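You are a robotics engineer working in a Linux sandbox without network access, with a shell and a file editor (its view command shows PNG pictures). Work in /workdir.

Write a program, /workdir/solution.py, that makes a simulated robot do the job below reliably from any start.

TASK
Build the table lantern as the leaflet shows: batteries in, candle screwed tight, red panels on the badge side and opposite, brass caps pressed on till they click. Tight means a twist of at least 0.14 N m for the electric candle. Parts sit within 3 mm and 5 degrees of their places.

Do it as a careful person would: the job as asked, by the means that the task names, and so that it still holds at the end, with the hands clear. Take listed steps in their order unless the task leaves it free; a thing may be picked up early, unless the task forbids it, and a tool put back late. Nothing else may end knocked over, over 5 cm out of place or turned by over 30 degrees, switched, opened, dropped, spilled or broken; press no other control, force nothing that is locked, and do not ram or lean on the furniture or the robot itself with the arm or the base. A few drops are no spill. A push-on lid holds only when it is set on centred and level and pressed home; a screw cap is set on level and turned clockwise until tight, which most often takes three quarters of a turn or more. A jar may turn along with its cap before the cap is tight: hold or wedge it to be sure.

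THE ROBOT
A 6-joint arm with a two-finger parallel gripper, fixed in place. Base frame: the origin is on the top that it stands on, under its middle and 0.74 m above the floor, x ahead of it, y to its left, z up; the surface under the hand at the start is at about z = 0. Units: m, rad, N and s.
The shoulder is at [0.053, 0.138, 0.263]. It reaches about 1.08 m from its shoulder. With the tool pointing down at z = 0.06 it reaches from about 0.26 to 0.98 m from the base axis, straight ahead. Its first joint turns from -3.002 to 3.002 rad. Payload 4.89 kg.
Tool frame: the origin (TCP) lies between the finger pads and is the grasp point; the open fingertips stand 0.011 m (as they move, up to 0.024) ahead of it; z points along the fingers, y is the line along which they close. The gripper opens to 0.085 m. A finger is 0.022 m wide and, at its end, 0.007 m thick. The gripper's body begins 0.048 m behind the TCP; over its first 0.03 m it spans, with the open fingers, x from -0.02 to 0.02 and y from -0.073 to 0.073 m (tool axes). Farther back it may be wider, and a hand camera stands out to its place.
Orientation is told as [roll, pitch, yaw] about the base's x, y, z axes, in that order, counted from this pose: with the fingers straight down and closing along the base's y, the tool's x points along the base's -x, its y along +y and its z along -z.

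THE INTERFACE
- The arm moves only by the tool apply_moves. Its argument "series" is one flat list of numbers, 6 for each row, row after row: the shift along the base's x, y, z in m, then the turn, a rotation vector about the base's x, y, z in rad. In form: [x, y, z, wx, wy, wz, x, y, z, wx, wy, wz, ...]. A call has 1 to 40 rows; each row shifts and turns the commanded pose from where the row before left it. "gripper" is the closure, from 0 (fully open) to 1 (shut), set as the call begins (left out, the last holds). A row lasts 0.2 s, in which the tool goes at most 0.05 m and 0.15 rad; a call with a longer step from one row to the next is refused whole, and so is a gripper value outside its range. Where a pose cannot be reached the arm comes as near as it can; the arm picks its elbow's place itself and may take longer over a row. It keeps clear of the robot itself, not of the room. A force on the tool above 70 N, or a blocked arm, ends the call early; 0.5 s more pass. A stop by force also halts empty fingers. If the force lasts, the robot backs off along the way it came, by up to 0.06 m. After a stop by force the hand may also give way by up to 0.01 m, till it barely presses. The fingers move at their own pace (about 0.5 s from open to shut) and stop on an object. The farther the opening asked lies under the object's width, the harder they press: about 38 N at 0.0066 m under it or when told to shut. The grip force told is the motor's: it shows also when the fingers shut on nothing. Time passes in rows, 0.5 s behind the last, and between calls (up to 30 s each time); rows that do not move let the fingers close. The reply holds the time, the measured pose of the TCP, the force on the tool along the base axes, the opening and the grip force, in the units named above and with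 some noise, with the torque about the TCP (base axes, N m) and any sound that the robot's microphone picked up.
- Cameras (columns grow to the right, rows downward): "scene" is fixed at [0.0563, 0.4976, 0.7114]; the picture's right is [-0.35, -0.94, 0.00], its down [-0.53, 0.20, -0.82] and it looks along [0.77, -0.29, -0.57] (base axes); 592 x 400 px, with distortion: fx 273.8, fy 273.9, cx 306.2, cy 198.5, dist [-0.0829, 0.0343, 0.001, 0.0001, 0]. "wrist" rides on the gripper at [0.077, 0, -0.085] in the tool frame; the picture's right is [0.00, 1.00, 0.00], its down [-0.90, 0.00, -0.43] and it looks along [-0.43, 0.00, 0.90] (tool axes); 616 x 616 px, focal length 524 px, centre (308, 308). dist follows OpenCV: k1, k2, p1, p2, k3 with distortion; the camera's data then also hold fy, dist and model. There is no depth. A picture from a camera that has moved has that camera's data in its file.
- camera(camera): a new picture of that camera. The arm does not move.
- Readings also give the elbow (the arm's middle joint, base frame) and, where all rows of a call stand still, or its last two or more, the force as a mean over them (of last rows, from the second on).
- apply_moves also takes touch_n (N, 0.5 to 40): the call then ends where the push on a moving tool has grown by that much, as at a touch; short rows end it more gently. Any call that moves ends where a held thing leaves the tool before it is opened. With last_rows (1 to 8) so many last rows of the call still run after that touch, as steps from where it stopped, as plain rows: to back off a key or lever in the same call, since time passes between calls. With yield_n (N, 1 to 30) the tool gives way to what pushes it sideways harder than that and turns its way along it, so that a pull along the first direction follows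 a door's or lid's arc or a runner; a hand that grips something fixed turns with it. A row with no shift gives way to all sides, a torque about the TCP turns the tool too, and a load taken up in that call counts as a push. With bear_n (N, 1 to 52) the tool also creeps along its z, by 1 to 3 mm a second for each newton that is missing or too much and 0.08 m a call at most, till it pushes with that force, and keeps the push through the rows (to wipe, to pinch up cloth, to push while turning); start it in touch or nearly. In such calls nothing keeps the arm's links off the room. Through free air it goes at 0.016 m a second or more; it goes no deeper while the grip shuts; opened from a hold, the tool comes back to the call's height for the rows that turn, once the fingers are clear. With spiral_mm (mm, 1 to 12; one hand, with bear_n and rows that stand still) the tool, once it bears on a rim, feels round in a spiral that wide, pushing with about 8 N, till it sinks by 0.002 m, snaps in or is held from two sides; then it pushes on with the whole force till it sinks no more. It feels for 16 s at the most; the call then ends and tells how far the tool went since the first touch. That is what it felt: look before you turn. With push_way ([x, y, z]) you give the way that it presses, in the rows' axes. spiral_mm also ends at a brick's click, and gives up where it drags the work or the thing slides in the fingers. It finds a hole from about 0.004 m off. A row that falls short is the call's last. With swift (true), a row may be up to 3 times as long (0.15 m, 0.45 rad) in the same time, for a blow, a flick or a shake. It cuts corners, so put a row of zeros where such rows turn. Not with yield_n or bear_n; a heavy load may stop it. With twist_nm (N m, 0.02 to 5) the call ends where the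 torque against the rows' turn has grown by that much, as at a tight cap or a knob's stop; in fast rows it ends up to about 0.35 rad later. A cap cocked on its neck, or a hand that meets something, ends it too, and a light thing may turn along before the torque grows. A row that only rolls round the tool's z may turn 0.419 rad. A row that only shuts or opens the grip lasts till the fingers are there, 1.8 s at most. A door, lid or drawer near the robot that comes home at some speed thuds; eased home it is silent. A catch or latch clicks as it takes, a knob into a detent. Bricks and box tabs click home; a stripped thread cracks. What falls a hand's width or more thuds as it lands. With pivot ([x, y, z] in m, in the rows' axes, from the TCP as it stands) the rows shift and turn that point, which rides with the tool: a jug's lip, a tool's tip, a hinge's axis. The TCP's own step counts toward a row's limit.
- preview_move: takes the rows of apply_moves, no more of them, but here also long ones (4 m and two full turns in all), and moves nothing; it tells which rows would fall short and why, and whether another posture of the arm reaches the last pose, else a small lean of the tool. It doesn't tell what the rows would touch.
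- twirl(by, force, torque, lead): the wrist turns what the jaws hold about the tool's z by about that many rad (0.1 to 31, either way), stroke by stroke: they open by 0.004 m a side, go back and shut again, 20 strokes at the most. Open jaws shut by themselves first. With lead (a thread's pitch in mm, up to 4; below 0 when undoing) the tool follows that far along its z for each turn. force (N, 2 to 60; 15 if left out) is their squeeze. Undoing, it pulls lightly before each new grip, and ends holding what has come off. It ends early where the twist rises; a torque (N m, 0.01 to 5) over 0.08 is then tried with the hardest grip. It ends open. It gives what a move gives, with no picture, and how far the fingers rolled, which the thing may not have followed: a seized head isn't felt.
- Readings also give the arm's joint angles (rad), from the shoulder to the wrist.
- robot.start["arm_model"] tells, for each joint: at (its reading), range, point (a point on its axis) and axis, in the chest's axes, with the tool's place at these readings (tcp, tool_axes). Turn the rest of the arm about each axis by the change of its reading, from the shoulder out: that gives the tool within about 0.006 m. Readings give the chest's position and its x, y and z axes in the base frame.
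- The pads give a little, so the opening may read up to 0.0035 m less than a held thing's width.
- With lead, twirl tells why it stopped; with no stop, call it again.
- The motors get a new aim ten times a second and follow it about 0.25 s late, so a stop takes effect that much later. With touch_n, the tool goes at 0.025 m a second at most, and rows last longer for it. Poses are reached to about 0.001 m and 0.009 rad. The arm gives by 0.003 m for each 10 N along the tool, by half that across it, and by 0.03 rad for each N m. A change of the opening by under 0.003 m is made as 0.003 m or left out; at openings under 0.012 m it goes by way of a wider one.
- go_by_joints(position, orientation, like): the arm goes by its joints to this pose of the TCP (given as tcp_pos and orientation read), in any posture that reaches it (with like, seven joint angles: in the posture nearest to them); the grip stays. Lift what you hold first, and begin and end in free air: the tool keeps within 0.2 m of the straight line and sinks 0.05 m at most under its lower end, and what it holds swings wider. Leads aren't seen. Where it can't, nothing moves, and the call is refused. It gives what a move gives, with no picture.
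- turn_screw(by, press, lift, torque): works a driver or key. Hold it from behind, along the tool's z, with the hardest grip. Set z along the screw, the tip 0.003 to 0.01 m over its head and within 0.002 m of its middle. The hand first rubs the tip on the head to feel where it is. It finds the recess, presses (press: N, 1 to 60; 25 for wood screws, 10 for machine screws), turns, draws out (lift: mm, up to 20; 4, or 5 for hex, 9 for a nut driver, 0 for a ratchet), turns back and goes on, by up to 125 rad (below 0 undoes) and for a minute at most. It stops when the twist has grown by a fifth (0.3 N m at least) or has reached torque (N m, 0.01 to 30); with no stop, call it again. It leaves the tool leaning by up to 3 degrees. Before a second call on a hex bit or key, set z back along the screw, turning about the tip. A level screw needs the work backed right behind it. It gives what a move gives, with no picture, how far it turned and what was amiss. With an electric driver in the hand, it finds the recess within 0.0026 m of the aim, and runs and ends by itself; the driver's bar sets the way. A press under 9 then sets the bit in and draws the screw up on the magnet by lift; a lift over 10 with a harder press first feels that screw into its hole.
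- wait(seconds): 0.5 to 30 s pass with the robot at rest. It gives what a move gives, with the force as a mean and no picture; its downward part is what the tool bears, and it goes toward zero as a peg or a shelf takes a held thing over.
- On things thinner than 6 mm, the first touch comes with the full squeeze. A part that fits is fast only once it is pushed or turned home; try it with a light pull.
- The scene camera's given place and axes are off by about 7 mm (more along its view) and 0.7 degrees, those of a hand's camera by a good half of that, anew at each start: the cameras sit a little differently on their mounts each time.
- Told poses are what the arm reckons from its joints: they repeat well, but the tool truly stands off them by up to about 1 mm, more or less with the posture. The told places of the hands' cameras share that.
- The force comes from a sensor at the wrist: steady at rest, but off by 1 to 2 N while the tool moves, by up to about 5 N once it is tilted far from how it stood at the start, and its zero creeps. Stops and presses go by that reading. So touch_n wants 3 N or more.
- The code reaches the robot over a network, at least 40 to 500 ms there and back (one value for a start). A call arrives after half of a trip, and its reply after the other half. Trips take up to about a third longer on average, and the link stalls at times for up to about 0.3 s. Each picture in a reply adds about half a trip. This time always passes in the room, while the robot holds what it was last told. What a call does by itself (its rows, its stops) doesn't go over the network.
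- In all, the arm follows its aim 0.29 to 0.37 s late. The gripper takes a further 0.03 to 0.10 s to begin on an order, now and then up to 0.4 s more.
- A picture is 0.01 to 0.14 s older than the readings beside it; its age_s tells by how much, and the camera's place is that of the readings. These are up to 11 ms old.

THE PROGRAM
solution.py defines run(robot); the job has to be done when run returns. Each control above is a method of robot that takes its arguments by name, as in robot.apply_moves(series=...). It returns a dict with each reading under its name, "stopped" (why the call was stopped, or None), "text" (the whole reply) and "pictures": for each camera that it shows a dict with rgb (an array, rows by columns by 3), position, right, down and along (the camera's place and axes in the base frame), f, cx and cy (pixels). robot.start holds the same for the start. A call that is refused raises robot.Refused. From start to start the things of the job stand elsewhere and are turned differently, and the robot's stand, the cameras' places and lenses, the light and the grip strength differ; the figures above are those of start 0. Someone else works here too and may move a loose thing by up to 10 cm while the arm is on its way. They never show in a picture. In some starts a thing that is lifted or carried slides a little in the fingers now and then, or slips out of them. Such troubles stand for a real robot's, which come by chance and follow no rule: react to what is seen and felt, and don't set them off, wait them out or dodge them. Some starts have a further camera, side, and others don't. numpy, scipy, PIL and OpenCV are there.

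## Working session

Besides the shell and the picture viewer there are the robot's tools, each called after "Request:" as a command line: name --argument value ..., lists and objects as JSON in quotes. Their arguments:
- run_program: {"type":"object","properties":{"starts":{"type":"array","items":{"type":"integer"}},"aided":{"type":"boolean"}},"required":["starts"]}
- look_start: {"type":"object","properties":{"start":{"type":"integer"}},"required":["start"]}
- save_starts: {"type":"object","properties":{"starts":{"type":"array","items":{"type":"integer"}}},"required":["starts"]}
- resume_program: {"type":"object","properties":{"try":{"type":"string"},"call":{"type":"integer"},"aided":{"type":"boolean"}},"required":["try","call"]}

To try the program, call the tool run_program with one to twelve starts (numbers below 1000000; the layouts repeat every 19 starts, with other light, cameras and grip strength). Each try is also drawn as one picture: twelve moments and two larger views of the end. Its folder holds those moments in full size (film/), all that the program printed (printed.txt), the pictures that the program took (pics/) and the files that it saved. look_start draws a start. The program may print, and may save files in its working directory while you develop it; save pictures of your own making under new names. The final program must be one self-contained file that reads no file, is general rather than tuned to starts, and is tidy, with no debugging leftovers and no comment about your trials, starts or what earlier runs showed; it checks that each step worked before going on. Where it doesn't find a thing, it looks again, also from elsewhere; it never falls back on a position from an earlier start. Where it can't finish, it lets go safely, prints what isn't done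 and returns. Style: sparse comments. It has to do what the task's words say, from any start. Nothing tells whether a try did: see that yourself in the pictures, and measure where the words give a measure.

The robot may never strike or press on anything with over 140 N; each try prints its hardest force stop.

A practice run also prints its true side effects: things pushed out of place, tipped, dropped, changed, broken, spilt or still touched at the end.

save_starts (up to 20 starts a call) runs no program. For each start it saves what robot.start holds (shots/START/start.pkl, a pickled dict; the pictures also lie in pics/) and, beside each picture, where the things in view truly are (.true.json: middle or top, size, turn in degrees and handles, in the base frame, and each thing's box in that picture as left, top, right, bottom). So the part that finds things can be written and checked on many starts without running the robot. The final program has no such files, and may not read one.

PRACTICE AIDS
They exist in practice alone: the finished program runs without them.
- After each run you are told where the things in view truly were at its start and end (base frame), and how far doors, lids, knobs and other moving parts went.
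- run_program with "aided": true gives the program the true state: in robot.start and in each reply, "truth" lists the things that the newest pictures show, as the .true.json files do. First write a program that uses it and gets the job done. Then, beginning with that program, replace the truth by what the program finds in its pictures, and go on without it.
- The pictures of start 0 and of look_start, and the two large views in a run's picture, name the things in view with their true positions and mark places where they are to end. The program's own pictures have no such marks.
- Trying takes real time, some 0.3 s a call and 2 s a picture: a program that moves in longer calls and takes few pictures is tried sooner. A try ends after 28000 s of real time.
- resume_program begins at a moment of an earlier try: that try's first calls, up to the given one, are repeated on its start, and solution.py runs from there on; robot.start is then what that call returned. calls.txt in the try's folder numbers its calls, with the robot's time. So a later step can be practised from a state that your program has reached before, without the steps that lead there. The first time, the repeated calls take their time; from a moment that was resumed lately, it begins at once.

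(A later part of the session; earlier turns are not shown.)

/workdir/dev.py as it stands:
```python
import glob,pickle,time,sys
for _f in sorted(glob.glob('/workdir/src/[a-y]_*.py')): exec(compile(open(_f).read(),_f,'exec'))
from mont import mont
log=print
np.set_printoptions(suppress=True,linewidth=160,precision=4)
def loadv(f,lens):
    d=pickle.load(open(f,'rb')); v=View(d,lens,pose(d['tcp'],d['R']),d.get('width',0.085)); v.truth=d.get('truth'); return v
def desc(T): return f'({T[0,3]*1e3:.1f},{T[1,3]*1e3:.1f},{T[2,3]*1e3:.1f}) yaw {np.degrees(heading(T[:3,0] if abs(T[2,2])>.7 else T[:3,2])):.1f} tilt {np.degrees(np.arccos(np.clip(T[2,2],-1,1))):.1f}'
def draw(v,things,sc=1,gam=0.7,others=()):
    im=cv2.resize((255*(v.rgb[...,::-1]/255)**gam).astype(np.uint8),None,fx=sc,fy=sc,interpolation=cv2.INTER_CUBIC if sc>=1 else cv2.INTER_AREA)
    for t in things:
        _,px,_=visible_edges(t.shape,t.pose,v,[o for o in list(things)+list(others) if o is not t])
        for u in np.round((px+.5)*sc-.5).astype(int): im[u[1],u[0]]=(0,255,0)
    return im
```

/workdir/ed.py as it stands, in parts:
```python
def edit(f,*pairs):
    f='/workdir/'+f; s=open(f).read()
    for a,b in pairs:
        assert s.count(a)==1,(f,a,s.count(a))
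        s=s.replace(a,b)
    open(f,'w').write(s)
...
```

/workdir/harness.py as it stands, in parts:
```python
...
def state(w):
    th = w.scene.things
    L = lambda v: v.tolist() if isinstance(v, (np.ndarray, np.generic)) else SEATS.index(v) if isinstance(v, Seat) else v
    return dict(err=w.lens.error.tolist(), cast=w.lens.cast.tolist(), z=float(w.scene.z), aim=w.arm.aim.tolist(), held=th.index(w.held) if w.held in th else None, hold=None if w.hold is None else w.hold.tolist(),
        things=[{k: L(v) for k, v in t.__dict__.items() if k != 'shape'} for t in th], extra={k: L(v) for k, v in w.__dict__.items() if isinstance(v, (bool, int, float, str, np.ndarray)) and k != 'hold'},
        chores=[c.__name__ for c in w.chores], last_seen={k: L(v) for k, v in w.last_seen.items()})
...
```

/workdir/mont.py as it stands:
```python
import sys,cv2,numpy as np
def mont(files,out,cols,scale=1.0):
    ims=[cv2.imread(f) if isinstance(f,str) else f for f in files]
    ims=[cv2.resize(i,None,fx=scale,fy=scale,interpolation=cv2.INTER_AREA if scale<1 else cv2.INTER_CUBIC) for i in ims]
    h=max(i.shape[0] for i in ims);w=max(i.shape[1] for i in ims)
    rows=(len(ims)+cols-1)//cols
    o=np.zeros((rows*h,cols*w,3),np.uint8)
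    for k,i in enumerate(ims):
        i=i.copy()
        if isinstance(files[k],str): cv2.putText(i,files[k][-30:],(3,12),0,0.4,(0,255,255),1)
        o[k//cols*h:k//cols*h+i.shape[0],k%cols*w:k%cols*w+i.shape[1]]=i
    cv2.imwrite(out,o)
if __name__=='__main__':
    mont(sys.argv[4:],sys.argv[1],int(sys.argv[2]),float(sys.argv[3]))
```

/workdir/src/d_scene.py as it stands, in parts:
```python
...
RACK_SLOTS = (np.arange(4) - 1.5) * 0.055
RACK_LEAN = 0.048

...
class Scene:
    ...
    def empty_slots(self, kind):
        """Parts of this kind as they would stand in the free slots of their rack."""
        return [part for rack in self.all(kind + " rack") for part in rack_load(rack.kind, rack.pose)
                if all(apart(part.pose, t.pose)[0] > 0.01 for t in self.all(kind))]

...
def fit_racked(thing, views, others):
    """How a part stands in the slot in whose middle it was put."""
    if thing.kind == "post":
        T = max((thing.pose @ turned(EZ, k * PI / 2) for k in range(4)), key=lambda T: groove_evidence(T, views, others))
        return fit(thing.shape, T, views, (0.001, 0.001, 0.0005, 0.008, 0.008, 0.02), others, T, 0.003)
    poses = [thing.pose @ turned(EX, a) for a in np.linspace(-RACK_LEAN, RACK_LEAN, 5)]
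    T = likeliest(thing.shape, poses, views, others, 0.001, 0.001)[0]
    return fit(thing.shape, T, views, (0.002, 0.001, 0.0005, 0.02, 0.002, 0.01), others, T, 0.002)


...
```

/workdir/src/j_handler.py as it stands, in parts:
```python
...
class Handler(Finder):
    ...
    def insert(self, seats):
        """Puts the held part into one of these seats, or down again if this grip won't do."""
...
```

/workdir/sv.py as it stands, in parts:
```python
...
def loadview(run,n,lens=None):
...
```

```bash
cd /workdir && cat src/j_handler.py src/k_job.py full.py build.py lg.sh raw.sh sv.py ed.py; ls
```

```text
# ---------------------------------------------------------------- handling things

class Handler(Finder):
    def __init__(self, robot):
        super().__init__(robot)
        self.held_width = 0.0

    def planner(self, part):
        return Planner(part, self.scene.but(part), self.scene.z)

    def close_on(self, tool, width):
        """Goes in from the standoff and shuts the fingers. Backs out again unless they meet that width."""
        arm, opening = self.arm, self.arm.width
        arm.through((backed(tool, STANDOFF - 0.01), 0.005), (backed(tool, 0.004), 0.005), (tool, 0.002), touch_n=6)
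        if apart(arm.tool, tool)[0] < 0.003:
            arm.grip(0)
            log('  gripped', arm.width, diff(inverse(tool) @ arm.tool), arm.force, arm.reading['grasp_force'])  # DEV
            if abs(arm.width - width) < min(0.005, 0.5 * width):
                return True
            arm.grip(opening)
        arm.line(backed(tool, STANDOFF), 0.01)
        return False

    def take(self, part, move):
        arm, grip = self.arm, move.grip
        log('TAKE', part.kind, desc(part.pose), move.cost, joints_for(move.start @ grip.tool))  # DEV
        part.pose = move.start
        arm.grip(move.opening)
        self.go(backed(part.pose @ grip.tool, STANDOFF))
        self.confirm(part, self.snap())
        if self.space(part).gap(part.pose @ grip.tool) < -0.001:
            raise Trouble(f"no room for the fingers at the {part.kind}")
        if not self.close_on(part.pose @ grip.tool, grip.width):
            self.forget(part)
            raise Trouble(f"the fingers missed the {part.kind}")
        error = inverse(arm.tool) @ part.pose @ grip.tool
        self.held, self.held_width = part, arm.width
        self.hold = pose(error[:3, 3] * (1, 0, 1), rot(rotvec(error[:3, :3]) * EY)) @ inverse(grip.tool)
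        arm.shift(0.03 * (part.pose[:3, 2] if part.racked else EZ), 0.005)
        self.check_grip()

    def check_grip(self):
        if self.held and self.arm.width < 0.5 * self.held_width:
            part, self.held = self.held, None
            part.pose = self.arm.tool @ self.hold
            self.forget(part)
            raise Trouble(f"the {part.kind} slipped out of the fingers")

    def see_hold(self, view):
        """Corrects how the part sits in the fingers, also where it has slid between them."""
        part, tool, others = self.held, view.tool, self.scene.but(self.held)
        pads = backed(tool, 0.01 - fingertip(self.held_width))
        found = fit(part.shape, part.pose, [view], (0.001, 0.0005, 0.0003, 0.004, 0.02, 0.004), others, pads, 0.002)
        swung = [pads @ turned(EY, a) @ inverse(pads) @ part.pose for a in np.linspace(-0.3, 0.3, 31)]
        slid = max((fit(part.shape, T, [view], (0.001, 0.0005, 0.001, 0.004, 0.02, 0.004), others, pads, 0.002)
                    for T in likeliest(part.shape, swung, [view], others, 0.012, 0.001, [EZ])[:4]),
                   key=lambda f: f.score)
        log('  hold', diff(inverse(pads) @ found.pose @ inverse(part.pose) @ pads), found.score, found.count, '| slid', diff(inverse(pads) @ slid.pose @ inverse(part.pose) @ pads), slid.score, slid.count)  # DEV
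        if slid.score > found.score + 0.1:
            found = slid
        if found.score > 0.4:
            part.pose, self.hold = found.pose, inverse(tool) @ found.pose

    def release(self):
        arm = self.arm
        self.held = None
        arm.grip(self.held_width + 0.008)
        arm.fly(straight(arm.aim, backed(arm.tool, RETREAT), 0.02))

    def over(self, goal, height):
        """The tool's pose with the held part this far over the goal."""
        return shifted(goal, height * EZ) @ inverse(self.hold)

    def height_over(self, goal):
        return (self.arm.tool @ self.hold - goal)[2, 3]

    def enter(self, goal, entry, feel_round):
        """Lowers the held part past the rim of its seat. Returns whether it went in."""
        arm = self.arm
        arm.through((self.over(goal, self.height_over(goal) - 0.002), 0.002),
                    (self.over(goal, entry - 0.012), 0.002), touch_n=10)
        log('  enter', diff(inverse(goal) @ arm.tool @ self.hold), arm.force)  # DEV
        if feel_round and self.height_over(goal) > entry - 0.0025:
            self.check_grip()
            arm.follow([arm.aim] * 2, bear_n=10, spiral_mm=3, push_way=[0.0, 0.0, -1.0])
            log('  spiral', diff(inverse(goal) @ arm.tool @ self.hold), arm.force)  # DEV
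        return self.height_over(goal) < entry - 0.0025

    def push(self, target, limit, arrived):
        """Bears down by steps, steering against the arm's sideways give, until arrived() or the force limit."""
        arm, idle = self.arm, self.arm.force[2]
        for _ in range(80):
            if arrived() or arm.force[2] - idle > limit:
                break
            if arm.shift(np.r_[0.6 * (target - arm.tool)[:2, 3], -0.0025]):
                break
            log('    push', (arm.tool - target)[:3, 3] * 1e3, arm.force)  # DEV
        done = arrived()
        arm.line(arm.tool, 0.005)
        return done

    def aim_at(self, place, height):
        """Hovers over a place on the lantern until a picture agrees, and returns that place as seen."""
        for _ in range(3):
            self.arm.line(self.over(self.base.pose @ place, height), 0.005, touch_n=6)
            self.check_grip()
            view = self.snap()
            self.see_hold(view)
            seen = self.see_lantern(view)
            self.move_lantern(seen)
            if np.all(np.less(apart(self.held.pose, shifted(seen @ place, height * EZ)), (0.004, 0.04))):
                break
        return seen @ place

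    def insert(self, seats):
        """Puts the held part into one of these seats, or down again if this grip won't do."""
        arm, part = self.arm, self.held
        entry, clear = ENTRY[part.kind], CLEAR[part.kind]
        _, k, goal = self.planner(part).putting([self.base.pose @ seat.pose for seat in seats], clear + HEADROOM,
                                                inverse(self.hold), self.held_width)
        if goal is None or abs(self.hold[1, 2]) > 0.1:
            self.set_down()
            raise Trouble(f"the {part.kind} has to be taken anew")
        place = inverse(self.base.pose) @ goal
        log('PUT', SEATS.index(seats[k]), joints_for(self.over(goal, 0)))  # DEV
        self.go(self.over(goal, clear + HEADROOM))
        for attempt in range(3):
            goal = self.aim_at(place, (clear if attempt == 0 and part.kind != "candle" else entry) + 0.006)
            if self.enter(goal, entry, attempt > 0):
                break
        else:
            arm.line(self.over(goal, clear + HEADROOM), 0.005)
            raise Trouble(f"the {part.kind} does not go into its seat")
        if part.kind != "battery" and self.height_over(goal) > 0.003:
            arm.through((self.over(goal, 0.002), 0.005), (self.over(goal, -0.008), 0.002), touch_n=10)
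            log('  home', diff(inverse(goal) @ arm.tool @ self.hold), arm.force)  # DEV
        if self.height_over(goal) > 0.003:
            self.push(self.over(goal, 0), 30 if part.kind == "battery" else 12, lambda: self.height_over(goal) < 0.001)
        part.seat, part.pose = seats[k], self.base.pose @ place
        part.secured = part.kind not in ROUND and abs(self.height_over(goal)) < 0.0015
        self.release()

    def set_down(self, place=None):
        """Lays the held part at this place, or else back in its rack or on a free spot."""
        part, planner = self.held, self.planner(self.held)
        slots = [slot.pose for slot in Scene(planner.others).empty_slots(part.kind)]
        places = [place] if place is not None else slots + planner.resting_places()
        _, k, goal = planner.putting(places, 0.03, inverse(self.hold), self.held_width)
        if goal is None:
            raise Trouble(f"nowhere to put the {part.kind} down")
        log('DOWN', desc(goal))  # DEV
        self.go(self.over(goal, 0.03))
        self.check_grip()
        if place is None and k < len(slots):
            self.enter(goal, SHAPES[part.kind + " rack"].bounds[1][2] + self.scene.z - goal[2, 3], True)
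        self.arm.through((self.over(goal, min(0.005, self.height_over(goal))), 0.005), (self.over(goal, -0.002), 0.001), touch_n=4)
        part.pose = goal
        self.release()

    def press(self, part):
        """Pushes a seated part home with the shut fingers."""
        arm = self.arm
        arm.grip(0)
        ridge = np.linspace(-0.015, 0.015, 31) if part.kind in ("panel", "strip", "frame") else np.zeros(1)
        top = carry(part.seat.pose, ridge[:, None] * EX + part.shape.bounds[1][2] * EZ)
        spot, space = carry(self.base.pose, top.mean(0)), self.space(part)
        for lean in (0, 0.12, 0.24, 0.36):
            axes = rot(EZ * bearing(spot)) @ rot(-EY * lean)
            poses = [backed(pose(spot - 0.009 * EZ, axes @ rot(EZ * yaw) @ DOWN), fingertip(0) + 0.009)
                     for yaw in np.arange(12) * PI / 6]
            costs = [awkwardness(space, T, shifted(T, HEADROOM * EZ)) + 0.05 * apart(T, arm.aim)[1] for T in poses]
            if min(costs) < np.inf:
                break
        else:
            raise Trouble(f"no way to press on the {part.kind}")
        touching = inverse(self.base.pose) @ poses[np.argmin(costs)]
        self.go(shifted(self.base.pose @ touching, HEADROOM * EZ))
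        self.move_lantern(self.see_lantern(self.snap()))
        touching = self.base.pose @ touching

        def proud():
            near = carry(inverse(arm.tool) @ self.base.pose, top)
            return near[np.all(np.abs(near[:, :2]) < (0.011, 0.007), axis=1), 2].min(initial=1) - fingertip(0)

        def home():
            return "snap" in arm.reading["text"] or "click" in arm.reading["text"] if part.kind == "cap" else proud() < 0.001

        arm.through((shifted(touching, 0.015 * EZ), 0.004), (shifted(touching, -0.008 * EZ), 0.0015), touch_n=4)
        log('PRESS', part.kind, lean, proud() * 1e3)  # DEV
        present = proud() > -0.004
        done = present and (home() or self.push(touching, 50 if part.kind in ROUND else 12, home) or proud() < 0.0008)
        log('  pressed', done, proud() * 1e3)  # DEV
        arm.fly(straight(arm.aim, shifted(touching, HEADROOM * EZ), 0.01))
        if not present:
            self.forget(part)
        if not done:
            raise Trouble(f"the {part.kind} is not home")

    def screw(self, candle):
        """Turns the candle clockwise, stroke by stroke, until it holds the twist. Returns how far it went."""
        arm, grip, opening = self.arm, grips(candle)[0], 0.064
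        arm.grip(opening)

        def stroke():
            space, spot = self.space(candle), carry(candle.pose, grip.tool[:3, 3])
            poses = [pose(spot, rot(-EZ * a) @ DOWN) for a in np.arange(52) * PI / 13]
            runs = [list(run) for free, run in itertools.groupby(poses, lambda T: space.gap(T) > 0.004) if free]
            if not runs or max(map(len, runs)) < 3:
                raise Trouble("no room to turn the candle")
            return max(runs, key=len)

        self.go(backed(stroke()[0], STANDOFF))
        self.move_lantern(self.see_lantern(self.snap()))
        way, total, twist = stroke(), 0.0, 0.0
        idle = arm.twist
        if not self.close_on(way[0], grip.width):
            self.forget(candle)
            raise Trouble("the candle is not on its socket")
        while True:
            start = arm.reading["joint angles"][-1]
            sinking = [shifted(T, -THREAD_PITCH * k / 26 * EZ) for k, T in enumerate(way)]
            if arm.follow(sinking[1:], twist_nm=0.1):
                while twist < TIGHT and joints_for(way[-1])[5] - arm.reading["joint angles"][-1] > 0.07:
                    arm.follow([arm.aim @ turned(EZ, 0.06)])
                    twist = arm.twist - idle
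                    log('  twist', total + arm.reading["joint angles"][-1] - start, twist)  # DEV
            total += arm.reading["joint angles"][-1] - start
            log('SCREW', total, arm.twist - idle, arm.force)  # DEV
            arm.grip(opening)
            if twist >= TIGHT or total > 8 * PI:
                break
            way = [shifted(T, (sinking[-1] - way[-1])[:3, 3]) for T in way]
            arm.fly(way[::-1])
            idle = arm.twist
            arm.grip(0)
        arm.fly(straight(arm.aim, backed(arm.aim, STANDOFF), 0.02))
        candle.pose = self.base.pose @ pose(0.0355 * EZ)
        if twist < TIGHT:
            raise Trouble("the candle does not tighten")

    def slide(self, thing, T):
        """Draws the base or the leaflet over the table to this pose."""
        arm, move = self.arm, self.planner(thing).slide(T)
        if move is None:
            raise Trouble(f"no way to move the {thing.kind}")
        log('SLIDE', thing.kind, desc(thing.pose), desc(T))  # DEV
        arm.grip(move.opening)
        self.go(backed(thing.pose @ move.grip.tool, STANDOFF))
        if thing is self.base:
            self.move_lantern(self.see_lantern(self.snap()))
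        if not self.close_on(thing.pose @ move.grip.tool, move.grip.width):
            if thing is not self.base:
                self.forget(thing)
            raise Trouble(f"the fingers missed the {thing.kind}")
        hold = inverse(arm.tool) @ thing.pose
        stopped = arm.line(T @ inverse(thing.pose) @ arm.aim, 0.004, touch_n=25 if thing is self.base else 8)
        reached = arm.tool @ hold
        thing.pose = level(*reached[:2, 3], self.scene.z, heading(reached[:3, 0]))
        log('  slid', desc(thing.pose), arm.force)  # DEV
        arm.grip(move.opening)
        arm.fly(straight(arm.aim, backed(arm.tool, RETREAT), 0.02))
        if stopped:
            raise Trouble(f"the {thing.kind} met something")

    def get_clear(self):
        """Backs the hand out of a tight spot after a step has failed."""
        arm, space = self.arm, self.space()
        if space.gap(arm.tool) < 0.003 or np.linalg.norm(arm.force) > 10:
            ways = [shifted(arm.tool, 0.04 * EZ)] + ([] if self.held else [backed(arm.tool, 0.04)])
            arm.line(max(ways, key=space.gap), 0.005, touch_n=20)


# ---------------------------------------------------------------- the job

class Builder(Handler):
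    def __init__(self, robot):
        super().__init__(robot)
        self.chores = [self.take_stock, self.place_base, self.clear_caps]
        self.leaflet_home = None

    def free_seats(self, part=None):
        """The seats that are still empty, or those of them that suit a part, the farthest first."""
        taken = [t.seat for t in self.seated]
        free = [seat for seat in SEATS if seat not in taken]
        if part is None:
            return free
        return sorted((seat for seat in free if (seat.kind, seat.red) == (part.kind, part.red)),
                      key=lambda seat: -np.hypot(*(self.base.pose @ seat.pose)[:2, 3]))

    def goals(self, part):
        return [self.base.pose @ seat.pose for seat in self.free_seats(part)], CLEAR[part.kind] + HEADROOM

    def place_base(self):
        T = roomy_place(self.base, self.scene.but(self.base), self.scene.z)
        if max(apart(T, self.base.pose)) > 0.005:
            self.slide(self.base, T)
            self.base_moved = True

    def clear_caps(self):
        """Moves away caps that the finished lantern would shut in."""
        walls = lantern(self.base.pose, "post", "panel", "strip", "frame")
        staying = [t for t in self.scene.things if t.kind not in NEEDED] + walls
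        for cap in self.scene.all("cap"):
            if not Planner(cap, staying, self.scene.z).can_take():
                place, move = self.planner(cap).detour(*self.goals(cap), walls)
                if move:
                    self.take(cap, move)
                    self.set_down(place)

    def fetch(self, kind):
        """Takes a part of this kind, or else brings one nearer to being taken."""
        parts = sorted((t for t in self.scene.all(kind) if not t.seat), key=lambda t: -np.hypot(*t.pose[:2, 3]))
        for part in parts:
            move = self.planner(part).move(part.pose, *self.goals(part))
            if move:
                return self.take(part, move)
        for part in parts:
            place, move = self.planner(part).detour(*self.goals(part))
            if move:
                self.take(part, move)
                return self.set_down(place)
        for part, leaflet in itertools.product(parts, self.scene.all("leaflet")):
            T = self.planner(part).leaflet_aside(leaflet, *self.goals(part))
            if T is not None:
                self.leaflet_home = leaflet.pose if self.leaflet_home is None else self.leaflet_home
                return self.slide(leaflet, T)
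        raise Trouble(f"no {kind} can be reached")

    def secure(self, part):
        """Screws or presses a seated part home."""
        if part.kind == "candle":
            self.screw(part)
        else:
            self.press(part)
        part.secured = True

    def step(self):
        """Does the next thing that the job needs. Returns False once nothing is left."""
        loose = [t for t in self.seated if not t.secured]
        kind = next((seat.kind for seat in self.free_seats()), None)
        if self.base_moved and self.take_stock not in self.chores:
            self.find_lantern()
        elif self.held and self.held.kind == kind:
            self.insert(self.free_seats(self.held))
        elif self.held:
            self.set_down()
        elif self.last_seen:
            self.restock(next(iter(self.last_seen)))
        elif self.chores:
            self.chores[0]()
            self.chores.pop(0)
        elif loose:
            self.secure(loose[0])
        elif self.leaflet_home is not None and kind in ("frame", None):
            self.slide(self.scene.all("leaflet")[0], self.leaflet_home)
            self.leaflet_home = None
        elif kind is None:
            return False
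        elif len(self.scene.all(kind)) < NEEDED[kind]:
            self.restock(kind)
        else:
            self.fetch(kind)
        return True

    def attempt(self, action):
        """The action's result, or True after printing why it failed."""
        try:
            return action()
        except (Trouble, self.arm.robot.Refused) as trouble:
            print("setback:", trouble)
            log('SETBACK', trouble)  # DEV
            self.unsettled = True
            return True

    def build(self):
        done, fruitless, self.unsettled = 0, 0, False
        while fruitless < PATIENCE and self.attempt(self.step):
            if self.unsettled:
                self.attempt(self.check_grip)
                self.attempt(self.get_clear)
                self.unsettled = False
            count = sum(t.secured for t in self.seated)
            done, fruitless = max(done, count), 0 if count > done else fruitless + 1
            save(self)  # DEV

    def finish(self):
        if self.held:
            self.attempt(self.set_down)
        self.attempt(self.withdraw)
        home = [t.seat for t in self.seated if t.secured]
        missing = collections.Counter(seat.kind for seat in SEATS if seat not in home)
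        undone = [f"{count} x {kind} not fitted" for kind, count in missing.items()]
        undone += ["leaflet not put back"] * (self.leaflet_home is not None)
        print("not done: " + ", ".join(undone) if undone else "the lantern is built")


def run(robot):
    builder = Builder(robot)
    builder.build()
    builder.finish()
def run(robot):
    w = Builder(Counted(robot))
    if STATE: restore(w, STATE)
    att = w.attempt; n = [0]
    def attempt(a):
        r = att(a); n[0] += w.unsettled and a == w.step
        if n[0] > 4: raise SystemError('dev stop')
        return r
    w.attempt = attempt
    try:
        w.build(); w.finish()
    except SystemError: pass
    except Exception:
        log(traceback.format_exc()); raise
    log('END', w.arm.reading['time_s'], time.process_time())
"""build.py [final | script.py [run_dir call]]"""
import glob,sys,pickle,re
s=''.join(open(f).read() for f in sorted(glob.glob('/workdir/src/[a-y]_*.py')))
a=sys.argv[1:]
if not a or a[0]=='final':
    s=''.join(l for l in s.splitlines(True) if not l.rstrip().endswith('# DEV'))
else:
    s+='\n\n'+open('/workdir/harness.py').read()
    if len(a)>1:
        d=glob.glob(f'/workdir/runs/{a[1]}*')[0]; n=int(a[2])
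        f=glob.glob(f'{d}/st{n:03d}.pkl'); st=pickle.load(open(f[0],'rb')) if f else pickle.load(open(f'{d}/v{n:03d}.pkl','rb'))['state']
        s+=f'\nSTATE={st!r}\nCALLS[0]={n}\n'
    else: s+='\nSTATE=None\n'
    s+=open(a[0]).read()
open('/workdir/solution.py','w').write(s)
#!/bin/bash
# lg.sh run [grep]
cat runs/$1*/log.txt | grep -vE "^  [a-z]" | sed -E 's/^\[([0-9]+) [0-9]+s\] */\1 /; s/ +/ /g; s/\[ /[/g; s/ \]/]/g; s/mm r/r/g; s/-0([,)])/0\1/g; s/np.float64//g' | grep -E "${2:-.}"
#!/bin/bash
# raw.sh run from to
awk -v a=$2 -v b=$3 '$1>=a && $1<=b' runs/$1*/raw.txt | sed -E "s/joints allow a turn about the tool's z of: \[[^]]*\]//; s/ +/ /g; s/\[ /[/g; s/the force on the tool changed by as much as was asked; the commanded pose now lies on the row's line, as far along as the tool got/TOUCH/g; s/, /,/g; s/ None \|/|/; s/0\. 0\. 0\. *\]/]/; s/^([0-9]+) apply/\1/" | awk -F'|' '{ if (length($2)>12 && index($1, substr($2,3,30))>0) print $1; else print $0 }'
"""sv.py run call[:x0,y0,size] ... [-o overlay]"""
from dev import *
def loadview(run,n,lens=None):
    d=pickle.load(open(glob.glob(f'/workdir/runs/{run}*/v{int(n):03d}.pkl')[0],'rb')); s=d['state']
    if lens is None: lens=Lens(); lens.error=np.array(s['err']); lens.cast=np.array(s['cast'],np.float32)
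    T=d['told']; v=View(dict(rgb=cv2.imdecode(d['jpg'],1),position=T[:3,3],right=T[:3,0],down=T[:3,1],along=T[:3,2],f=d['f'],cx=d['mid'][0]+.5,cy=d['mid'][1]+.5),lens,d['tool'],d['width'])
    v.things=[]; v.truth=d['truth']; v.state=s
    for k,x in enumerate(s['things']):
        t=Thing(x['kind'],None); t.__dict__.update({a:np.array(b) if isinstance(b,list) else b for a,b in x.items()}); v.things.append(t)
        if k==s['held']: t.pose=v.tool@np.array(s['hold']); v.held=t
    return v
if __name__=='__main__':
    a=[x for x in sys.argv[2:] if x[0]!='-']; ims=[]; run=sys.argv[1]
    S=616 if len(a)<=2 else 420 if len(a)<=6 else 320
    for x in a:
        if '/' in x: run,x=x.split('/')
        n,_,c=x.partition(':'); v=loadview(run,n)
        x0,y0,sz=map(int,c.split(',')) if c else (0,0,616); sc=S/sz
        im=draw(v,v.things if '-o' in sys.argv else [],sc)[int(y0*sc):int(y0*sc)+S,int(x0*sc):int(x0*sc)+S]
        im=cv2.resize(im,(S,S)); cv2.putText(im,n,(4,16),0,.6,(0,255,255),2); ims.append(im)
    mont(ims,'v/a.png',min(len(ims),2 if len(a)==4 else 3 if len(a)<=6 else 4),1)
def edit(f,*pairs):
    f='/workdir/'+f; s=open(f).read()
    for a,b in pairs:
        assert s.count(a)==1,(f,a,s.count(a))
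        s=s.replace(a,b)
    open(f,'w').write(s)
def swap(f,start,end,new):
    f='/workdir/'+f; s=open(f).read(); a=s.index(start); b=s.index(end,a+1) if end else len(s)
    open(f,'w').write(s[:a]+new+s[b:])
base0.py
build.py
cal1.npy
d1.py
d2.py
d3.py
d4.py
d5.py
d6.py
dev.py
dims.py
ed.py
full.py
harness.py
lg.sh
log.txt
mont.py
pics
pk.py
raw.sh
raw.txt
runs
shots
solution.py
src
start0
sv.py
t1.py
t10.py
t2.py
t3.py
t4.py
t5.py
t6.py
t7.py
t8.py
t9.py
v
x1.py
x2.py
x3.py
x4.py
```

```bash
cd /workdir && ./raw.sh 022 262 272; python3 sv.py 022 265 272 274 276 342 -o; cat harness.py
```

```text
262 4 [-0.25 0.2 49.87 -0.04 -1.4 4.34] {} t 705.5 [667.9 -270.8 221.4] [0.0,0.005,2.99] F [-0.2,0.4,-0.1] M [-0.06,-0.02,-0.01] w 0.0129 0.1| 
263 2 [0. 0. 0. ] {'gripper': 0.7529411764705882} t 707.0 [667.9 -270.8 221.2] [0.0,0.005,2.99] F [-0.5,0.6,0.2] M [-0.09,-0.07,-0.01] w 0.0206 0.1| mean force: [-0.28,0.51,0.14] 
264 11 [-38.63 -217.74 -16.22 -50.26 5.35 150.21] {} t 710.3 [629.7 -487.6 205.7] [0.053,0.002,3.141] F [0.3,-0.3,-0.8] M [0.03,0.06,0.0] w 0.0206 0.0| 
266 17 [-0.15 -3.15 -65.24 -8.49 -0.83 1.87] {'touch_n': 6} t 715.1 [629.2 -491.8 140.7] [0.059,-0.002,-3.135] F [-0.5,-0.5,0.2] M [0.07,-0.06,0.03] w 0.0206 0.0| 
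267 2 [0. 0. 0. ] {'gripper': 1.0} t 716.8 [629.2 -491.8 141. ] [0.059,-0.002,3.142] F [-0.9,-0.8,0.1] M [0.14,-0.1,0.03] w 0.0049 28.2| mean force: [-0.76,-0.8,0.29] 
268 7 [-0.02 1.78 29.95 ] {} t 718.9 [629.6 -489.8 169.1] [0.059,-0.002,3.14] F [-0.2,-0.6,-0.5] M [0.07,-0.02,-0.02] w 0.0 25.2 stopped in row 7: the held thing left the tool; the commanded pose is now the measured one 
269 5 [87.98 26.69 132.52 59.02 7.82 335.34] {} t 720.9 [717.7 -462.8 301.8] [-0.002,0.0,-2.805] F [-0.4,-0.5,-0.5] M [0.04,-0.05,0.0] w 0.0 25.1| 
271 17 [-157.32 29.88 -0.18 -1.26 -2.61 2091.79] {} t 726.0 [560.4 -433.1 301.2] [0.005,0.0,-0.721] F [-0.1,-0.3,0.1] M [0.04,-0.01,0.0] w 0.0 25.1| 
# ---- development harness
import pickle, time, base64, zlib, traceback
np.set_printoptions(suppress=True, linewidth=200, precision=2)
CALLS = [0]
VERBOSE = [False]
def desc(T): return f'({T[0,3]*1e3:.1f},{T[1,3]*1e3:.1f},{T[2,3]*1e3:.1f}) yaw {np.degrees(heading(T[:3,0] if abs(T[2,2])>.7 else T[:3,2])):.1f} tilt {np.degrees(np.arccos(np.clip(T[2,2],-1,1))):.1f}'
def diff(T): return 'd(%.1f,%.1f,%.1f)mm r(%.0f,%.0f,%.0f)' % (*T[:3,3]*1e3, *rotvec(T[:3,:3])*1e3)
T0 = time.time()
def log(*a): print(f'[{CALLS[0]} {time.time()-T0:.0f}s]', *[f'{x:.3g}' if isinstance(x, float) else x for x in a], file=LOG, flush=True)
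LOG = open('log.txt', 'w')
RAW = open('raw.txt', 'w')
class Counted:
    def __init__(s, robot): s._r = robot; s.start = robot.start; s.Refused = robot.Refused; s.truth = None
    def __getattr__(s, name):
        def call(**k):
            r = getattr(s._r, name)(**k); CALLS[0] += 1
            s.truth = r.get('truth', s.truth)
            if 'tcp_pos' in r:
                ser = np.array(k.get('series', [0]*6)).reshape(-1, 6)
                print(CALLS[0], name[:5], len(ser), ser.sum(0)*1e3, {a: b for a, b in k.items() if a != 'series'}, 't', r['time_s'], np.array(r['tcp_pos'])*1e3, r['orientation'], 'F', r['contact_force'], 'M', r['torque'], 'w', r['width'], r['grasp_force'], r['stopped'], '|', ' '.join(l for l in r['text'].split('\n') if not l.startswith(('time_s', 'tcp_pos', 'orientation', 'contact_force', 'torque', 'width', 'grasp_force', 'joint angles', 'elbow', 'chest'))), file=RAW, flush=True)
            return r
        return call
_snap = Worker.snap
def snap(self):
    v = _snap(self); v.call = CALLS[0]
    pickle.dump(dict(jpg=cv2.imencode('.jpg', v.rgb, [1, 98, cv2.IMWRITE_JPEG_SAMPLING_FACTOR, cv2.IMWRITE_JPEG_SAMPLING_FACTOR_444])[1], told=v.told, tool=v.tool, width=self.arm.width, f=v.focal, mid=v.middle, state=state(self), truth=self.arm.robot.truth), open('v%03d.pkl' % CALLS[0], 'wb'))
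    return v
Worker.snap = snap
def state(w):
    th = w.scene.things
    L = lambda v: v.tolist() if isinstance(v, (np.ndarray, np.generic)) else SEATS.index(v) if isinstance(v, Seat) else v
    return dict(err=w.lens.error.tolist(), cast=w.lens.cast.tolist(), z=float(w.scene.z), aim=w.arm.aim.tolist(), held=th.index(w.held) if w.held in th else None, hold=None if w.hold is None else w.hold.tolist(),
        things=[{k: L(v) for k, v in t.__dict__.items() if k != 'shape'} for t in th], extra={k: L(v) for k, v in w.__dict__.items() if isinstance(v, (bool, int, float, str, np.ndarray)) and k != 'hold'},
        chores=[c.__name__ for c in w.chores], last_seen={k: L(v) for k, v in w.last_seen.items()})
def save(w):
    pickle.dump(state(w), open('st%03d.pkl' % CALLS[0], 'wb'))
def restore(w, s):
    w.lens.error, w.lens.cast, w.scene.z, w.arm.aim = np.array(s['err']), np.array(s['cast'], np.float32), s['z'], np.array(s['aim'])
    w.scene.things = []; A = lambda d: {k: np.array(v) if isinstance(v, list) else v for k, v in d.items()}
    for d in s['things']:
        t = Thing(d['kind'], None); t.__dict__.update(A(d)); w.scene.things.append(t)
        if t.seat is not None: t.seat = SEATS[t.seat]
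    w.base = (w.scene.all('base') or [None])[0]; w.held = None if s['held'] is None else w.scene.things[s['held']]; w.hold = None if s['hold'] is None else np.array(s['hold'])
    w.__dict__.update(A(s.get('extra', {}))); w.chores = [getattr(w, c) for c in s['chores']]; w.last_seen = A(s['last_seen'])
```

View /workdir/v/a.png

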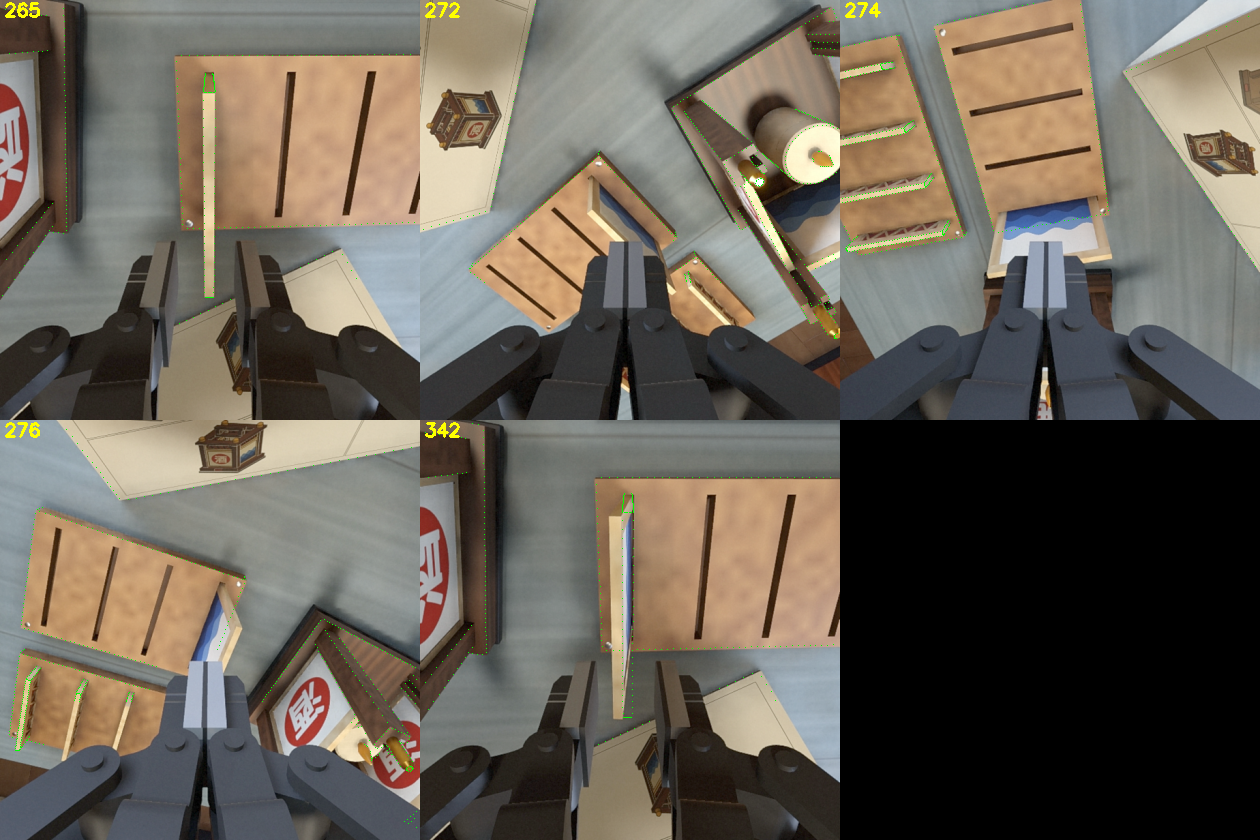

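```bash
cd /workdir && cat > t11.py <<'EOF'
from sv import *
vs=[loadview('022',n) for n in (272,274,276)]
sc=Scene(vs[0].things,vs[0].state['z'])
for p in sc.empty_slots('panel'):
    for k in (1,2,3):
        f=fit_racked(p,vs[:k],sc.things); print(k,desc(f.pose),round(f.score,2),f.count)
EOF
python3 - <<'EOF'
import sys; sys.path.insert(0,'/workdir')
from ed import *
edit('src/d_scene.py',("RACK_LEAN = 0.048","RACK_LEAN = {\"panel\": 0.14, \"strip\": 0.24}"),
("for a in np.linspace(-RACK_LEAN, RACK_LEAN, 5)]","for a in np.linspace(-1, 1, 25) * RACK_LEAN[thing.kind]]"))
EOF
grep -n RACK_LEAN src/*; cat dev.py; python3 t11.py; ./raw.sh 022 48 53
```

```text
src/d_scene.py:8:RACK_LEAN = {"panel": 0.14, "strip": 0.24}
src/d_scene.py:151:    poses = [thing.pose @ turned(EX, a) for a in np.linspace(-1, 1, 25) * RACK_LEAN[thing.kind]]
import glob,pickle,time,sys
for _f in sorted(glob.glob('/workdir/src/[a-y]_*.py')): exec(compile(open(_f).read(),_f,'exec'))
from mont import mont
log=print
np.set_printoptions(suppress=True,linewidth=160,precision=4)
def loadv(f,lens):
    d=pickle.load(open(f,'rb')); v=View(d,lens,pose(d['tcp'],d['R']),d.get('width',0.085)); v.truth=d.get('truth'); return v
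def desc(T): return f'({T[0,3]*1e3:.1f},{T[1,3]*1e3:.1f},{T[2,3]*1e3:.1f}) yaw {np.degrees(heading(T[:3,0] if abs(T[2,2])>.7 else T[:3,2])):.1f} tilt {np.degrees(np.arccos(np.clip(T[2,2],-1,1))):.1f}'
def draw(v,things,sc=1,gam=0.7,others=()):
    im=cv2.resize((255*(v.rgb[...,::-1]/255)**gam).astype(np.uint8),None,fx=sc,fy=sc,interpolation=cv2.INTER_CUBIC if sc>=1 else cv2.INTER_AREA)
    for t in things:
        _,px,_=visible_edges(t.shape,t.pose,v,[o for o in list(things)+list(others) if o is not t])
        for u in np.round((px+.5)*sc-.5).astype(int): im[u[1],u[0]]=(0,255,0)
    return im
1 (630.5,-662.7,24.0) yaw -179.9 tilt 2.7 0.05 62
2 (632.0,-663.7,24.0) yaw -180.0 tilt 1.3 0.28 132
3 (628.0,-663.1,24.0) yaw -179.7 tilt 1.1 0.2 244
1 (629.2,-608.6,24.0) yaw -179.9 tilt 7.4 0.0 36
2 (627.9,-609.6,24.1) yaw -179.9 tilt 6.0 0.36 120
3 (628.0,-609.1,24.5) yaw -179.4 tilt 9.5 0.28 301
1 (628.9,-554.6,24.0) yaw -179.9 tilt 4.6 0.21 76
2 (628.1,-554.8,24.1) yaw 180.0 tilt 6.9 0.26 197
3 (628.0,-553.1,23.6) yaw -179.8 tilt 1.2 0.31 304
1 (631.0,-499.3,24.0) yaw 179.9 tilt 6.5 0.74 69
2 (630.5,-498.4,24.0) yaw 179.9 tilt 6.2 0.75 142
3 (630.6,-498.6,23.9) yaw 180.0 tilt 6.2 0.66 212
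48 16 [-0.12 0.54 -64.95 -0.46 0. 0.46] {'touch_n': 6} t 144.6 [847.2 -223.9 73.6] [0.002,0.0,-0.002] F [-0.1,-0.2,-0.6] M [0.02,-0.02,0.02] w 0.0301 0.0| 
49 2 [0. 0. 0. ] {'gripper': 1.0} t 146.1 [847.2 -223.9 73.9] [0.002,0.0,-0.002] F [-0.6,0.1,0.8] M [0.01,-0.07,0.01] w 0.0136 30.6| mean force: [-0.35,-0.09,0.45] 
50 6 [0. 0. 30. ] {} t 148.2 [847.1 -224. 103.4] [0.002,0.0,-0.002] F [0.9,0.3,-0.4] M [-0.05,0.13,-0.02] w 0.0136 31.1| 
51 30 [-179.08 -106.79 50.58 -0. 0. -3297.69] {} t 151.7 [774.9 -282.4 182.5] [0.002,0.002,-1.433] F [0.2,0.8,-0.4] M [-0.11,0.04,0.0] w 0.0 24.3 stopped in row 14: the held thing left the tool; the commanded pose is now the measured one | heard: thud stopped in row 14: the held thing left the tool; the commanded pose is now the measured one
52 4 [-9.78 66.03 64.4 -2.26 1.69 10.18] {} t 153.5 [765.3 -216.1 246.7] [0.002,0.0,-1.421] F [-0.4,-0.8,-0.1] M [0.11,-0.05,-0.01] w 0.0 24.5| 
```

```bash
cd /workdir && ls runs/022*/st26*; python3 build.py full.py 022 268
```

```text
runs/022_start22/st262.pkl
runs/022_start22/st268.pkl
```

Request:
resume_program --try "022_start22" --call 268

```text
start 22: the program ran to its end; ended at 670 s after 6 calls; force stops 0; side effects: none; picture: runs/023_start22/film.png
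truly, at the start (base frame, m): lantern base middle [0.66, -0.329, 0.048], turned 171.0 degrees; lantern battery middle [0.545, -0.209, 0.045], turned 152.0 degrees; lantern battery middle [0.847, -0.224, 0.045], turned -47.0 degrees; grooved post middle [0.59, -0.148, 0.122], turned 90.0 degrees; grooved post middle [0.59, -0.092, 0.122], turned 180.0 degrees; grooved post middle [0.59, -0.038, 0.122], turned 90.0 degrees; grooved post middle [0.59, 0.017, 0.122], turned 0.0 degrees; red paper panel middle [0.63, -0.665, 0.08], turned -180.0 degrees; lattice strip middle [0.795, -0.663, 0.043], turned -180.0 degrees; blue paper panel middle [0.63, -0.61, 0.08], turned -180.0 degrees; lattice strip middle [0.795, -0.608, 0.043], turned -180.0 degrees; red paper panel middle [0.63, -0.555, 0.08], turned -180.0 degrees; lattice strip middle [0.795, -0.553, 0.043], turned -180.0 degrees; blue paper panel middle [0.63, -0.495, 0.08], turned -180.0 degrees; lattice strip middle [0.795, -0.498, 0.043], turned -180.0 degrees; lantern top frame middle [0.764, -0.026, 0.045], turned 97.0 degrees
truly, at the end (base frame, m): lantern base middle [0.66, -0.329, 0.048], turned 171.0 degrees; lantern battery middle [0.545, -0.209, 0.045], turned 152.0 degrees; lantern battery middle [0.616, -0.372, 0.08], turned -107.0 degrees; grooved post middle [0.59, -0.148, 0.122], turned 90.0 degrees; grooved post middle [0.59, -0.092, 0.122], turned 180.0 degrees; grooved post middle [0.59, -0.038, 0.122], turned 90.0 degrees; grooved post middle [0.59, 0.017, 0.122], turned 0.0 degrees; red paper panel middle [0.63, -0.665, 0.08], turned -180.0 degrees; lattice strip middle [0.795, -0.663, 0.043], turned -180.0 degrees; blue paper panel middle [0.63, -0.61, 0.08], turned -180.0 degrees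; lattice strip middle [0.795, -0.608, 0.043], turned -180.0 degrees; red paper panel middle [0.63, -0.555, 0.08], turned -180.0 degrees; lattice strip middle [0.795, -0.553, 0.043], turned -180.0 degrees; blue paper panel middle [0.63, -0.495, 0.08], turned -180.0 degrees; lattice strip middle [0.795, -0.498, 0.043], turned -180.0 degrees; lantern top frame middle [0.764, -0.026, 0.045], turned 97.0 degrees
setback: no place to look from
setback: no free way for the arm
setback: no free way for the arm
setback: no free way for the arm
setback: no free way for the arm
```

```bash
cd /workdir; ./lg.sh 023
```

```text
270 SETBACK no place to look from
271 SETBACK no free way for the arm
272 SETBACK no free way for the arm
273 SETBACK no free way for the arm
274 SETBACK no free way for the arm
274 END 669 0.876
```

```bash
cd /workdir && ls runs/023*/ | head -30; sed -n '43,56p;266,270p' runs/022*/calls.txt | cut -c1-150; echo; sed -n '43,56p;266,276p' runs/023*/calls.txt | cut -c1-150
```

```text
calls.txt
film
film.png
log.txt
pics
printed.txt
raw.txt
solution.py
st271.pkl
st272.pkl
st273.pkl
st274.pkl
v270.pkl
43 129.7 s apply_moves
44 131.5 s apply_moves
45 133.0 s apply_moves
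46 139.8 s apply_moves
47 140.2 s camera
48 144.6 s apply_moves
49 146.1 s apply_moves
50 148.2 s apply_moves
51 151.7 s apply_moves
52 153.5 s apply_moves
53 153.9 s camera
54 158.6 s apply_moves
55 159.0 s camera
56 161.2 s apply_moves
266 715.1 s apply_moves
267 716.8 s apply_moves
268 718.9 s apply_moves
269 720.9 s apply_moves
270 721.3 s camera

43 129.7 s apply_moves
44 131.5 s apply_moves
45 133.0 s apply_moves
46 139.8 s apply_moves
47 140.2 s camera
48 144.6 s apply_moves
49 146.1 s apply_moves
50 148.2 s apply_moves
51 155.2 s apply_moves
52 156.9 s apply_moves
53 157.3 s camera
54 162.1 s apply_moves
55 162.4 s camera
56 164.6 s apply_moves
266 658.3 s apply_moves
267 659.9 s apply_moves
268 662.2 s apply_moves
269 664.0 s apply_moves
270 664.3 s camera
271 665.9 s apply_moves
272 667.1 s apply_moves
273 668.3 s apply_moves
274 669.4 s apply_moves
```

```bash
cd /workdir && python3 build.py full.py
```

```text
(no output)
```

Request:
run_program --starts '[20,21,23]'

```text
start 20: the program ran to its end; ended at 918 s after 352 calls; force stops 0; side effects: an knob1 is still touched; picture: runs/024_start20/film.png
truly, at the start (base frame, m): lantern base middle [0.68, -0.32, 0.048], turned 90.0 degrees; lantern battery middle [0.893, 0.029, 0.045], turned -117.0 degrees; lantern battery middle [0.862, -0.25, 0.045], turned 68.0 degrees; grooved post middle [0.59, -0.148, 0.122], turned 90.0 degrees; grooved post middle [0.59, -0.092, 0.122], turned 180.0 degrees; grooved post middle [0.59, -0.038, 0.122], turned 90.0 degrees; grooved post middle [0.59, 0.017, 0.122], turned 0.0 degrees; red paper panel middle [0.63, -0.665, 0.08], turned -180.0 degrees; lattice strip middle [0.795, -0.663, 0.043], turned -180.0 degrees; blue paper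 panel middle [0.63, -0.61, 0.08], turned -180.0 degrees; lattice strip middle [0.795, -0.608, 0.043], turned -180.0 degrees; red paper panel middle [0.63, -0.555, 0.08], turned -180.0 degrees; lattice strip middle [0.795, -0.553, 0.043], turned -180.0 degrees; blue paper panel middle [0.63, -0.495, 0.08], turned -180.0 degrees; lattice strip middle [0.795, -0.498, 0.043], turned -180.0 degrees; lantern top frame middle [0.754, 0.057, 0.045], turned 38.0 degrees
truly, at the end (base frame, m): lantern base middle [0.679, -0.32, 0.048], turned 90.0 degrees; grooved post middle [0.738, -0.378, 0.131], turned 90.0 degrees; grooved post middle [0.738, -0.262, 0.131], turned -180.0 degrees; grooved post middle [0.621, -0.378, 0.131], turned 1.0 degrees; grooved post middle [0.621, -0.262, 0.131], turned -91.0 degrees; red paper panel middle [0.738, -0.32, 0.111], turned 90.0 degrees; lattice strip middle [0.738, -0.32, 0.186], turned 90.0 degrees; blue paper panel middle [0.679, -0.378, 0.111], turned 0.0 degrees; lattice strip middle [0.68, -0.378, 0.186], turned 0.0 degrees; red paper panel middle [0.621, -0.32, 0.111], turned -90.0 degrees; lattice strip middle [0.679, -0.262, 0.186], turned -180.0 degrees; blue paper panel middle [0.679, -0.262, 0.111], turned -180.0 degrees; lantern top frame middle [0.679, -0.32, 0.23], turned 90.0 degrees; electric candle middle [0.679, -0.32, 0.103], turned -99.0 degrees; corner cap middle [0.83, -0.047, 0.029], turned 120.0 degrees; corner cap middle [0.622, -0.378, 0.245], turned -120.0 degrees
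setback: the lantern is not where it was
setback: the lantern is not where it was
setback: the lantern is not where it was
setback: the lantern is not where it was
setback: the lantern is not where it was

start 21: the program ran to its end; ended at 849 s after 344 calls; force stops 0; side effects: an top is still touched; picture: runs/024_start21/film.png
truly, at the start (base frame, m): lantern base middle [0.694, -0.346, 0.048], turned -115.0 degrees; lantern battery middle [0.67, -0.207, 0.045], turned 152.0 degrees; lantern battery middle [0.805, -0.176, 0.045], turned -50.0 degrees; grooved post middle [0.59, -0.148, 0.122], turned 90.0 degrees; grooved post middle [0.59, -0.092, 0.122], turned 180.0 degrees; grooved post middle [0.59, -0.038, 0.122], turned 90.0 degrees; grooved post middle [0.59, 0.017, 0.122], turned 0.0 degrees; red paper panel middle [0.63, -0.665, 0.08], turned 180.0 degrees; lattice strip middle [0.795, -0.662, 0.043], turned 180.0 degrees; blue paper panel middle [0.63, -0.61, 0.08], turned -180.0 degrees; lattice strip middle [0.795, -0.607, 0.043], turned 180.0 degrees; red paper panel middle [0.63, -0.555, 0.08], turned 180.0 degrees; lattice strip middle [0.795, -0.552, 0.043], turned 180.0 degrees; blue paper panel middle [0.63, -0.495, 0.08], turned -180.0 degrees; lattice strip middle [0.795, -0.497, 0.043], turned 180.0 degrees; lantern top frame middle [0.811, 0.104, 0.045], turned 74.0 degrees
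truly, at the end (base frame, m): lantern base middle [0.694, -0.346, 0.048], turned -115.0 degrees; grooved post middle [0.723, -0.423, 0.131], turned 65.0 degrees; grooved post middle [0.771, -0.317, 0.131], turned 155.0 degrees; grooved post middle [0.617, -0.374, 0.131], turned -25.0 degrees; grooved post middle [0.666, -0.269, 0.131], turned -115.0 degrees; red paper panel middle [0.747, -0.37, 0.111], turned 66.0 degrees; lattice strip middle [0.641, -0.322, 0.186], turned -115.0 degrees; blue paper panel middle [0.67, -0.399, 0.111], turned -24.0 degrees; lattice strip middle [0.747, -0.369, 0.186], turned 66.0 degrees; red paper panel middle [0.641, -0.322, 0.111], turned -114.0 degrees; lattice strip middle [0.67, -0.398, 0.186], turned -25.0 degrees; blue paper panel middle [0.718, -0.293, 0.111], turned -24.0 degrees; lattice strip middle [0.719, -0.293, 0.186], turned -25.0 degrees; lantern top frame middle [0.771, -0.387, 0.347], turned 152.0 degrees; electric candle middle [0.694, -0.346, 0.103], turned 56.0 degrees; corner cap middle [0.772, -0.052, 0.029], turned -61.0 degrees
setback: the lantern is not where it was
setback: the lantern is not to be seen
setback: the lantern is not to be seen
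setback: the lantern is not to be seen
setback: the lantern is not to be seen

start 23: the program ran to its end; ended at 343 s after 144 calls; force stops 0; side effects: an candle is still touched; picture: runs/024_start23/film.png
truly, at the start (base frame, m): lantern base middle [0.826, -0.351, 0.048], turned -171.0 degrees; lantern battery middle [0.561, -0.338, 0.045], turned 63.0 degrees; lantern battery middle [0.786, -0.14, 0.045], turned 116.0 degrees; grooved post middle [0.59, -0.148, 0.122], turned 90.0 degrees; grooved post middle [0.59, -0.092, 0.122], turned 180.0 degrees; grooved post middle [0.59, -0.038, 0.122], turned 90.0 degrees; grooved post middle [0.59, 0.017, 0.122], turned 0.0 degrees; red paper panel middle [0.63, -0.665, 0.08], turned 180.0 degrees; lattice strip middle [0.795, -0.663, 0.043], turned 180.0 degrees; blue paper panel middle [0.63, -0.61, 0.08], turned -180.0 degrees; lattice strip middle [0.795, -0.608, 0.043], turned 180.0 degrees; red paper panel middle [0.63, -0.555, 0.08], turned 180.0 degrees; lattice strip middle [0.795, -0.553, 0.043], turned 180.0 degrees; blue paper panel middle [0.63, -0.495, 0.08], turned -180.0 degrees; lattice strip middle [0.795, -0.498, 0.043], turned 180.0 degrees; lantern top frame middle [0.782, 0.033, 0.045], turned 77.0 degrees
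truly, at the end (base frame, m): lantern base middle [0.826, -0.351, 0.048], turned -171.0 degrees; lantern battery middle [0.818, -0.352, 0.08], turned 72.0 degrees; lantern battery middle [0.834, -0.35, 0.08], turned -56.0 degrees; grooved post middle [0.59, -0.148, 0.122], turned 90.0 degrees; grooved post middle [0.59, -0.092, 0.122], turned 180.0 degrees; grooved post middle [0.59, -0.038, 0.122], turned 90.0 degrees; grooved post middle [0.59, 0.017, 0.122], turned 0.0 degrees; red paper panel middle [0.63, -0.665, 0.08], turned 180.0 degrees; lattice strip middle [0.795, -0.663, 0.043], turned 180.0 degrees; blue paper panel middle [0.63, -0.61, 0.08], turned -180.0 degrees; lattice strip middle [0.795, -0.608, 0.043], turned 180.0 degrees; red paper panel middle [0.63, -0.555, 0.08], turned 180.0 degrees; lattice strip middle [0.795, -0.553, 0.043], turned 180.0 degrees; blue paper panel middle [0.63, -0.495, 0.08], turned -180.0 degrees; lattice strip middle [0.795, -0.498, 0.043], turned 180.0 degrees; lantern top frame middle [0.782, 0.033, 0.045], turned 77.0 degrees
setback: the lantern is not where it was
setback: the lantern is not to be seen
setback: the lantern is not to be seen
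setback: the lantern is not to be seen
setback: the lantern is not to be seen
```

```bash
cd /workdir; for r in 024 025 026; do ./lg.sh $r 'SETBACK|END|Error'; done
```

```text
324 SETBACK the lantern is not where it was
331 SETBACK the lantern is not where it was
338 SETBACK the lantern is not where it was
345 SETBACK the lantern is not where it was
352 SETBACK the lantern is not where it was
352 END 918 86.1
312 SETBACK the lantern is not where it was
320 SETBACK the lantern is not to be seen
328 SETBACK the lantern is not to be seen
336 SETBACK the lantern is not to be seen
344 SETBACK the lantern is not to be seen
344 END 849 103
112 SETBACK the lantern is not where it was
120 SETBACK the lantern is not to be seen
128 SETBACK the lantern is not to be seen
136 SETBACK the lantern is not to be seen
144 SETBACK the lantern is not to be seen
144 END 343 75.1cat: 'runs/025*/log.txt': No such file or directory
cat: 'runs/026*/log.txt': No such file or directory
```

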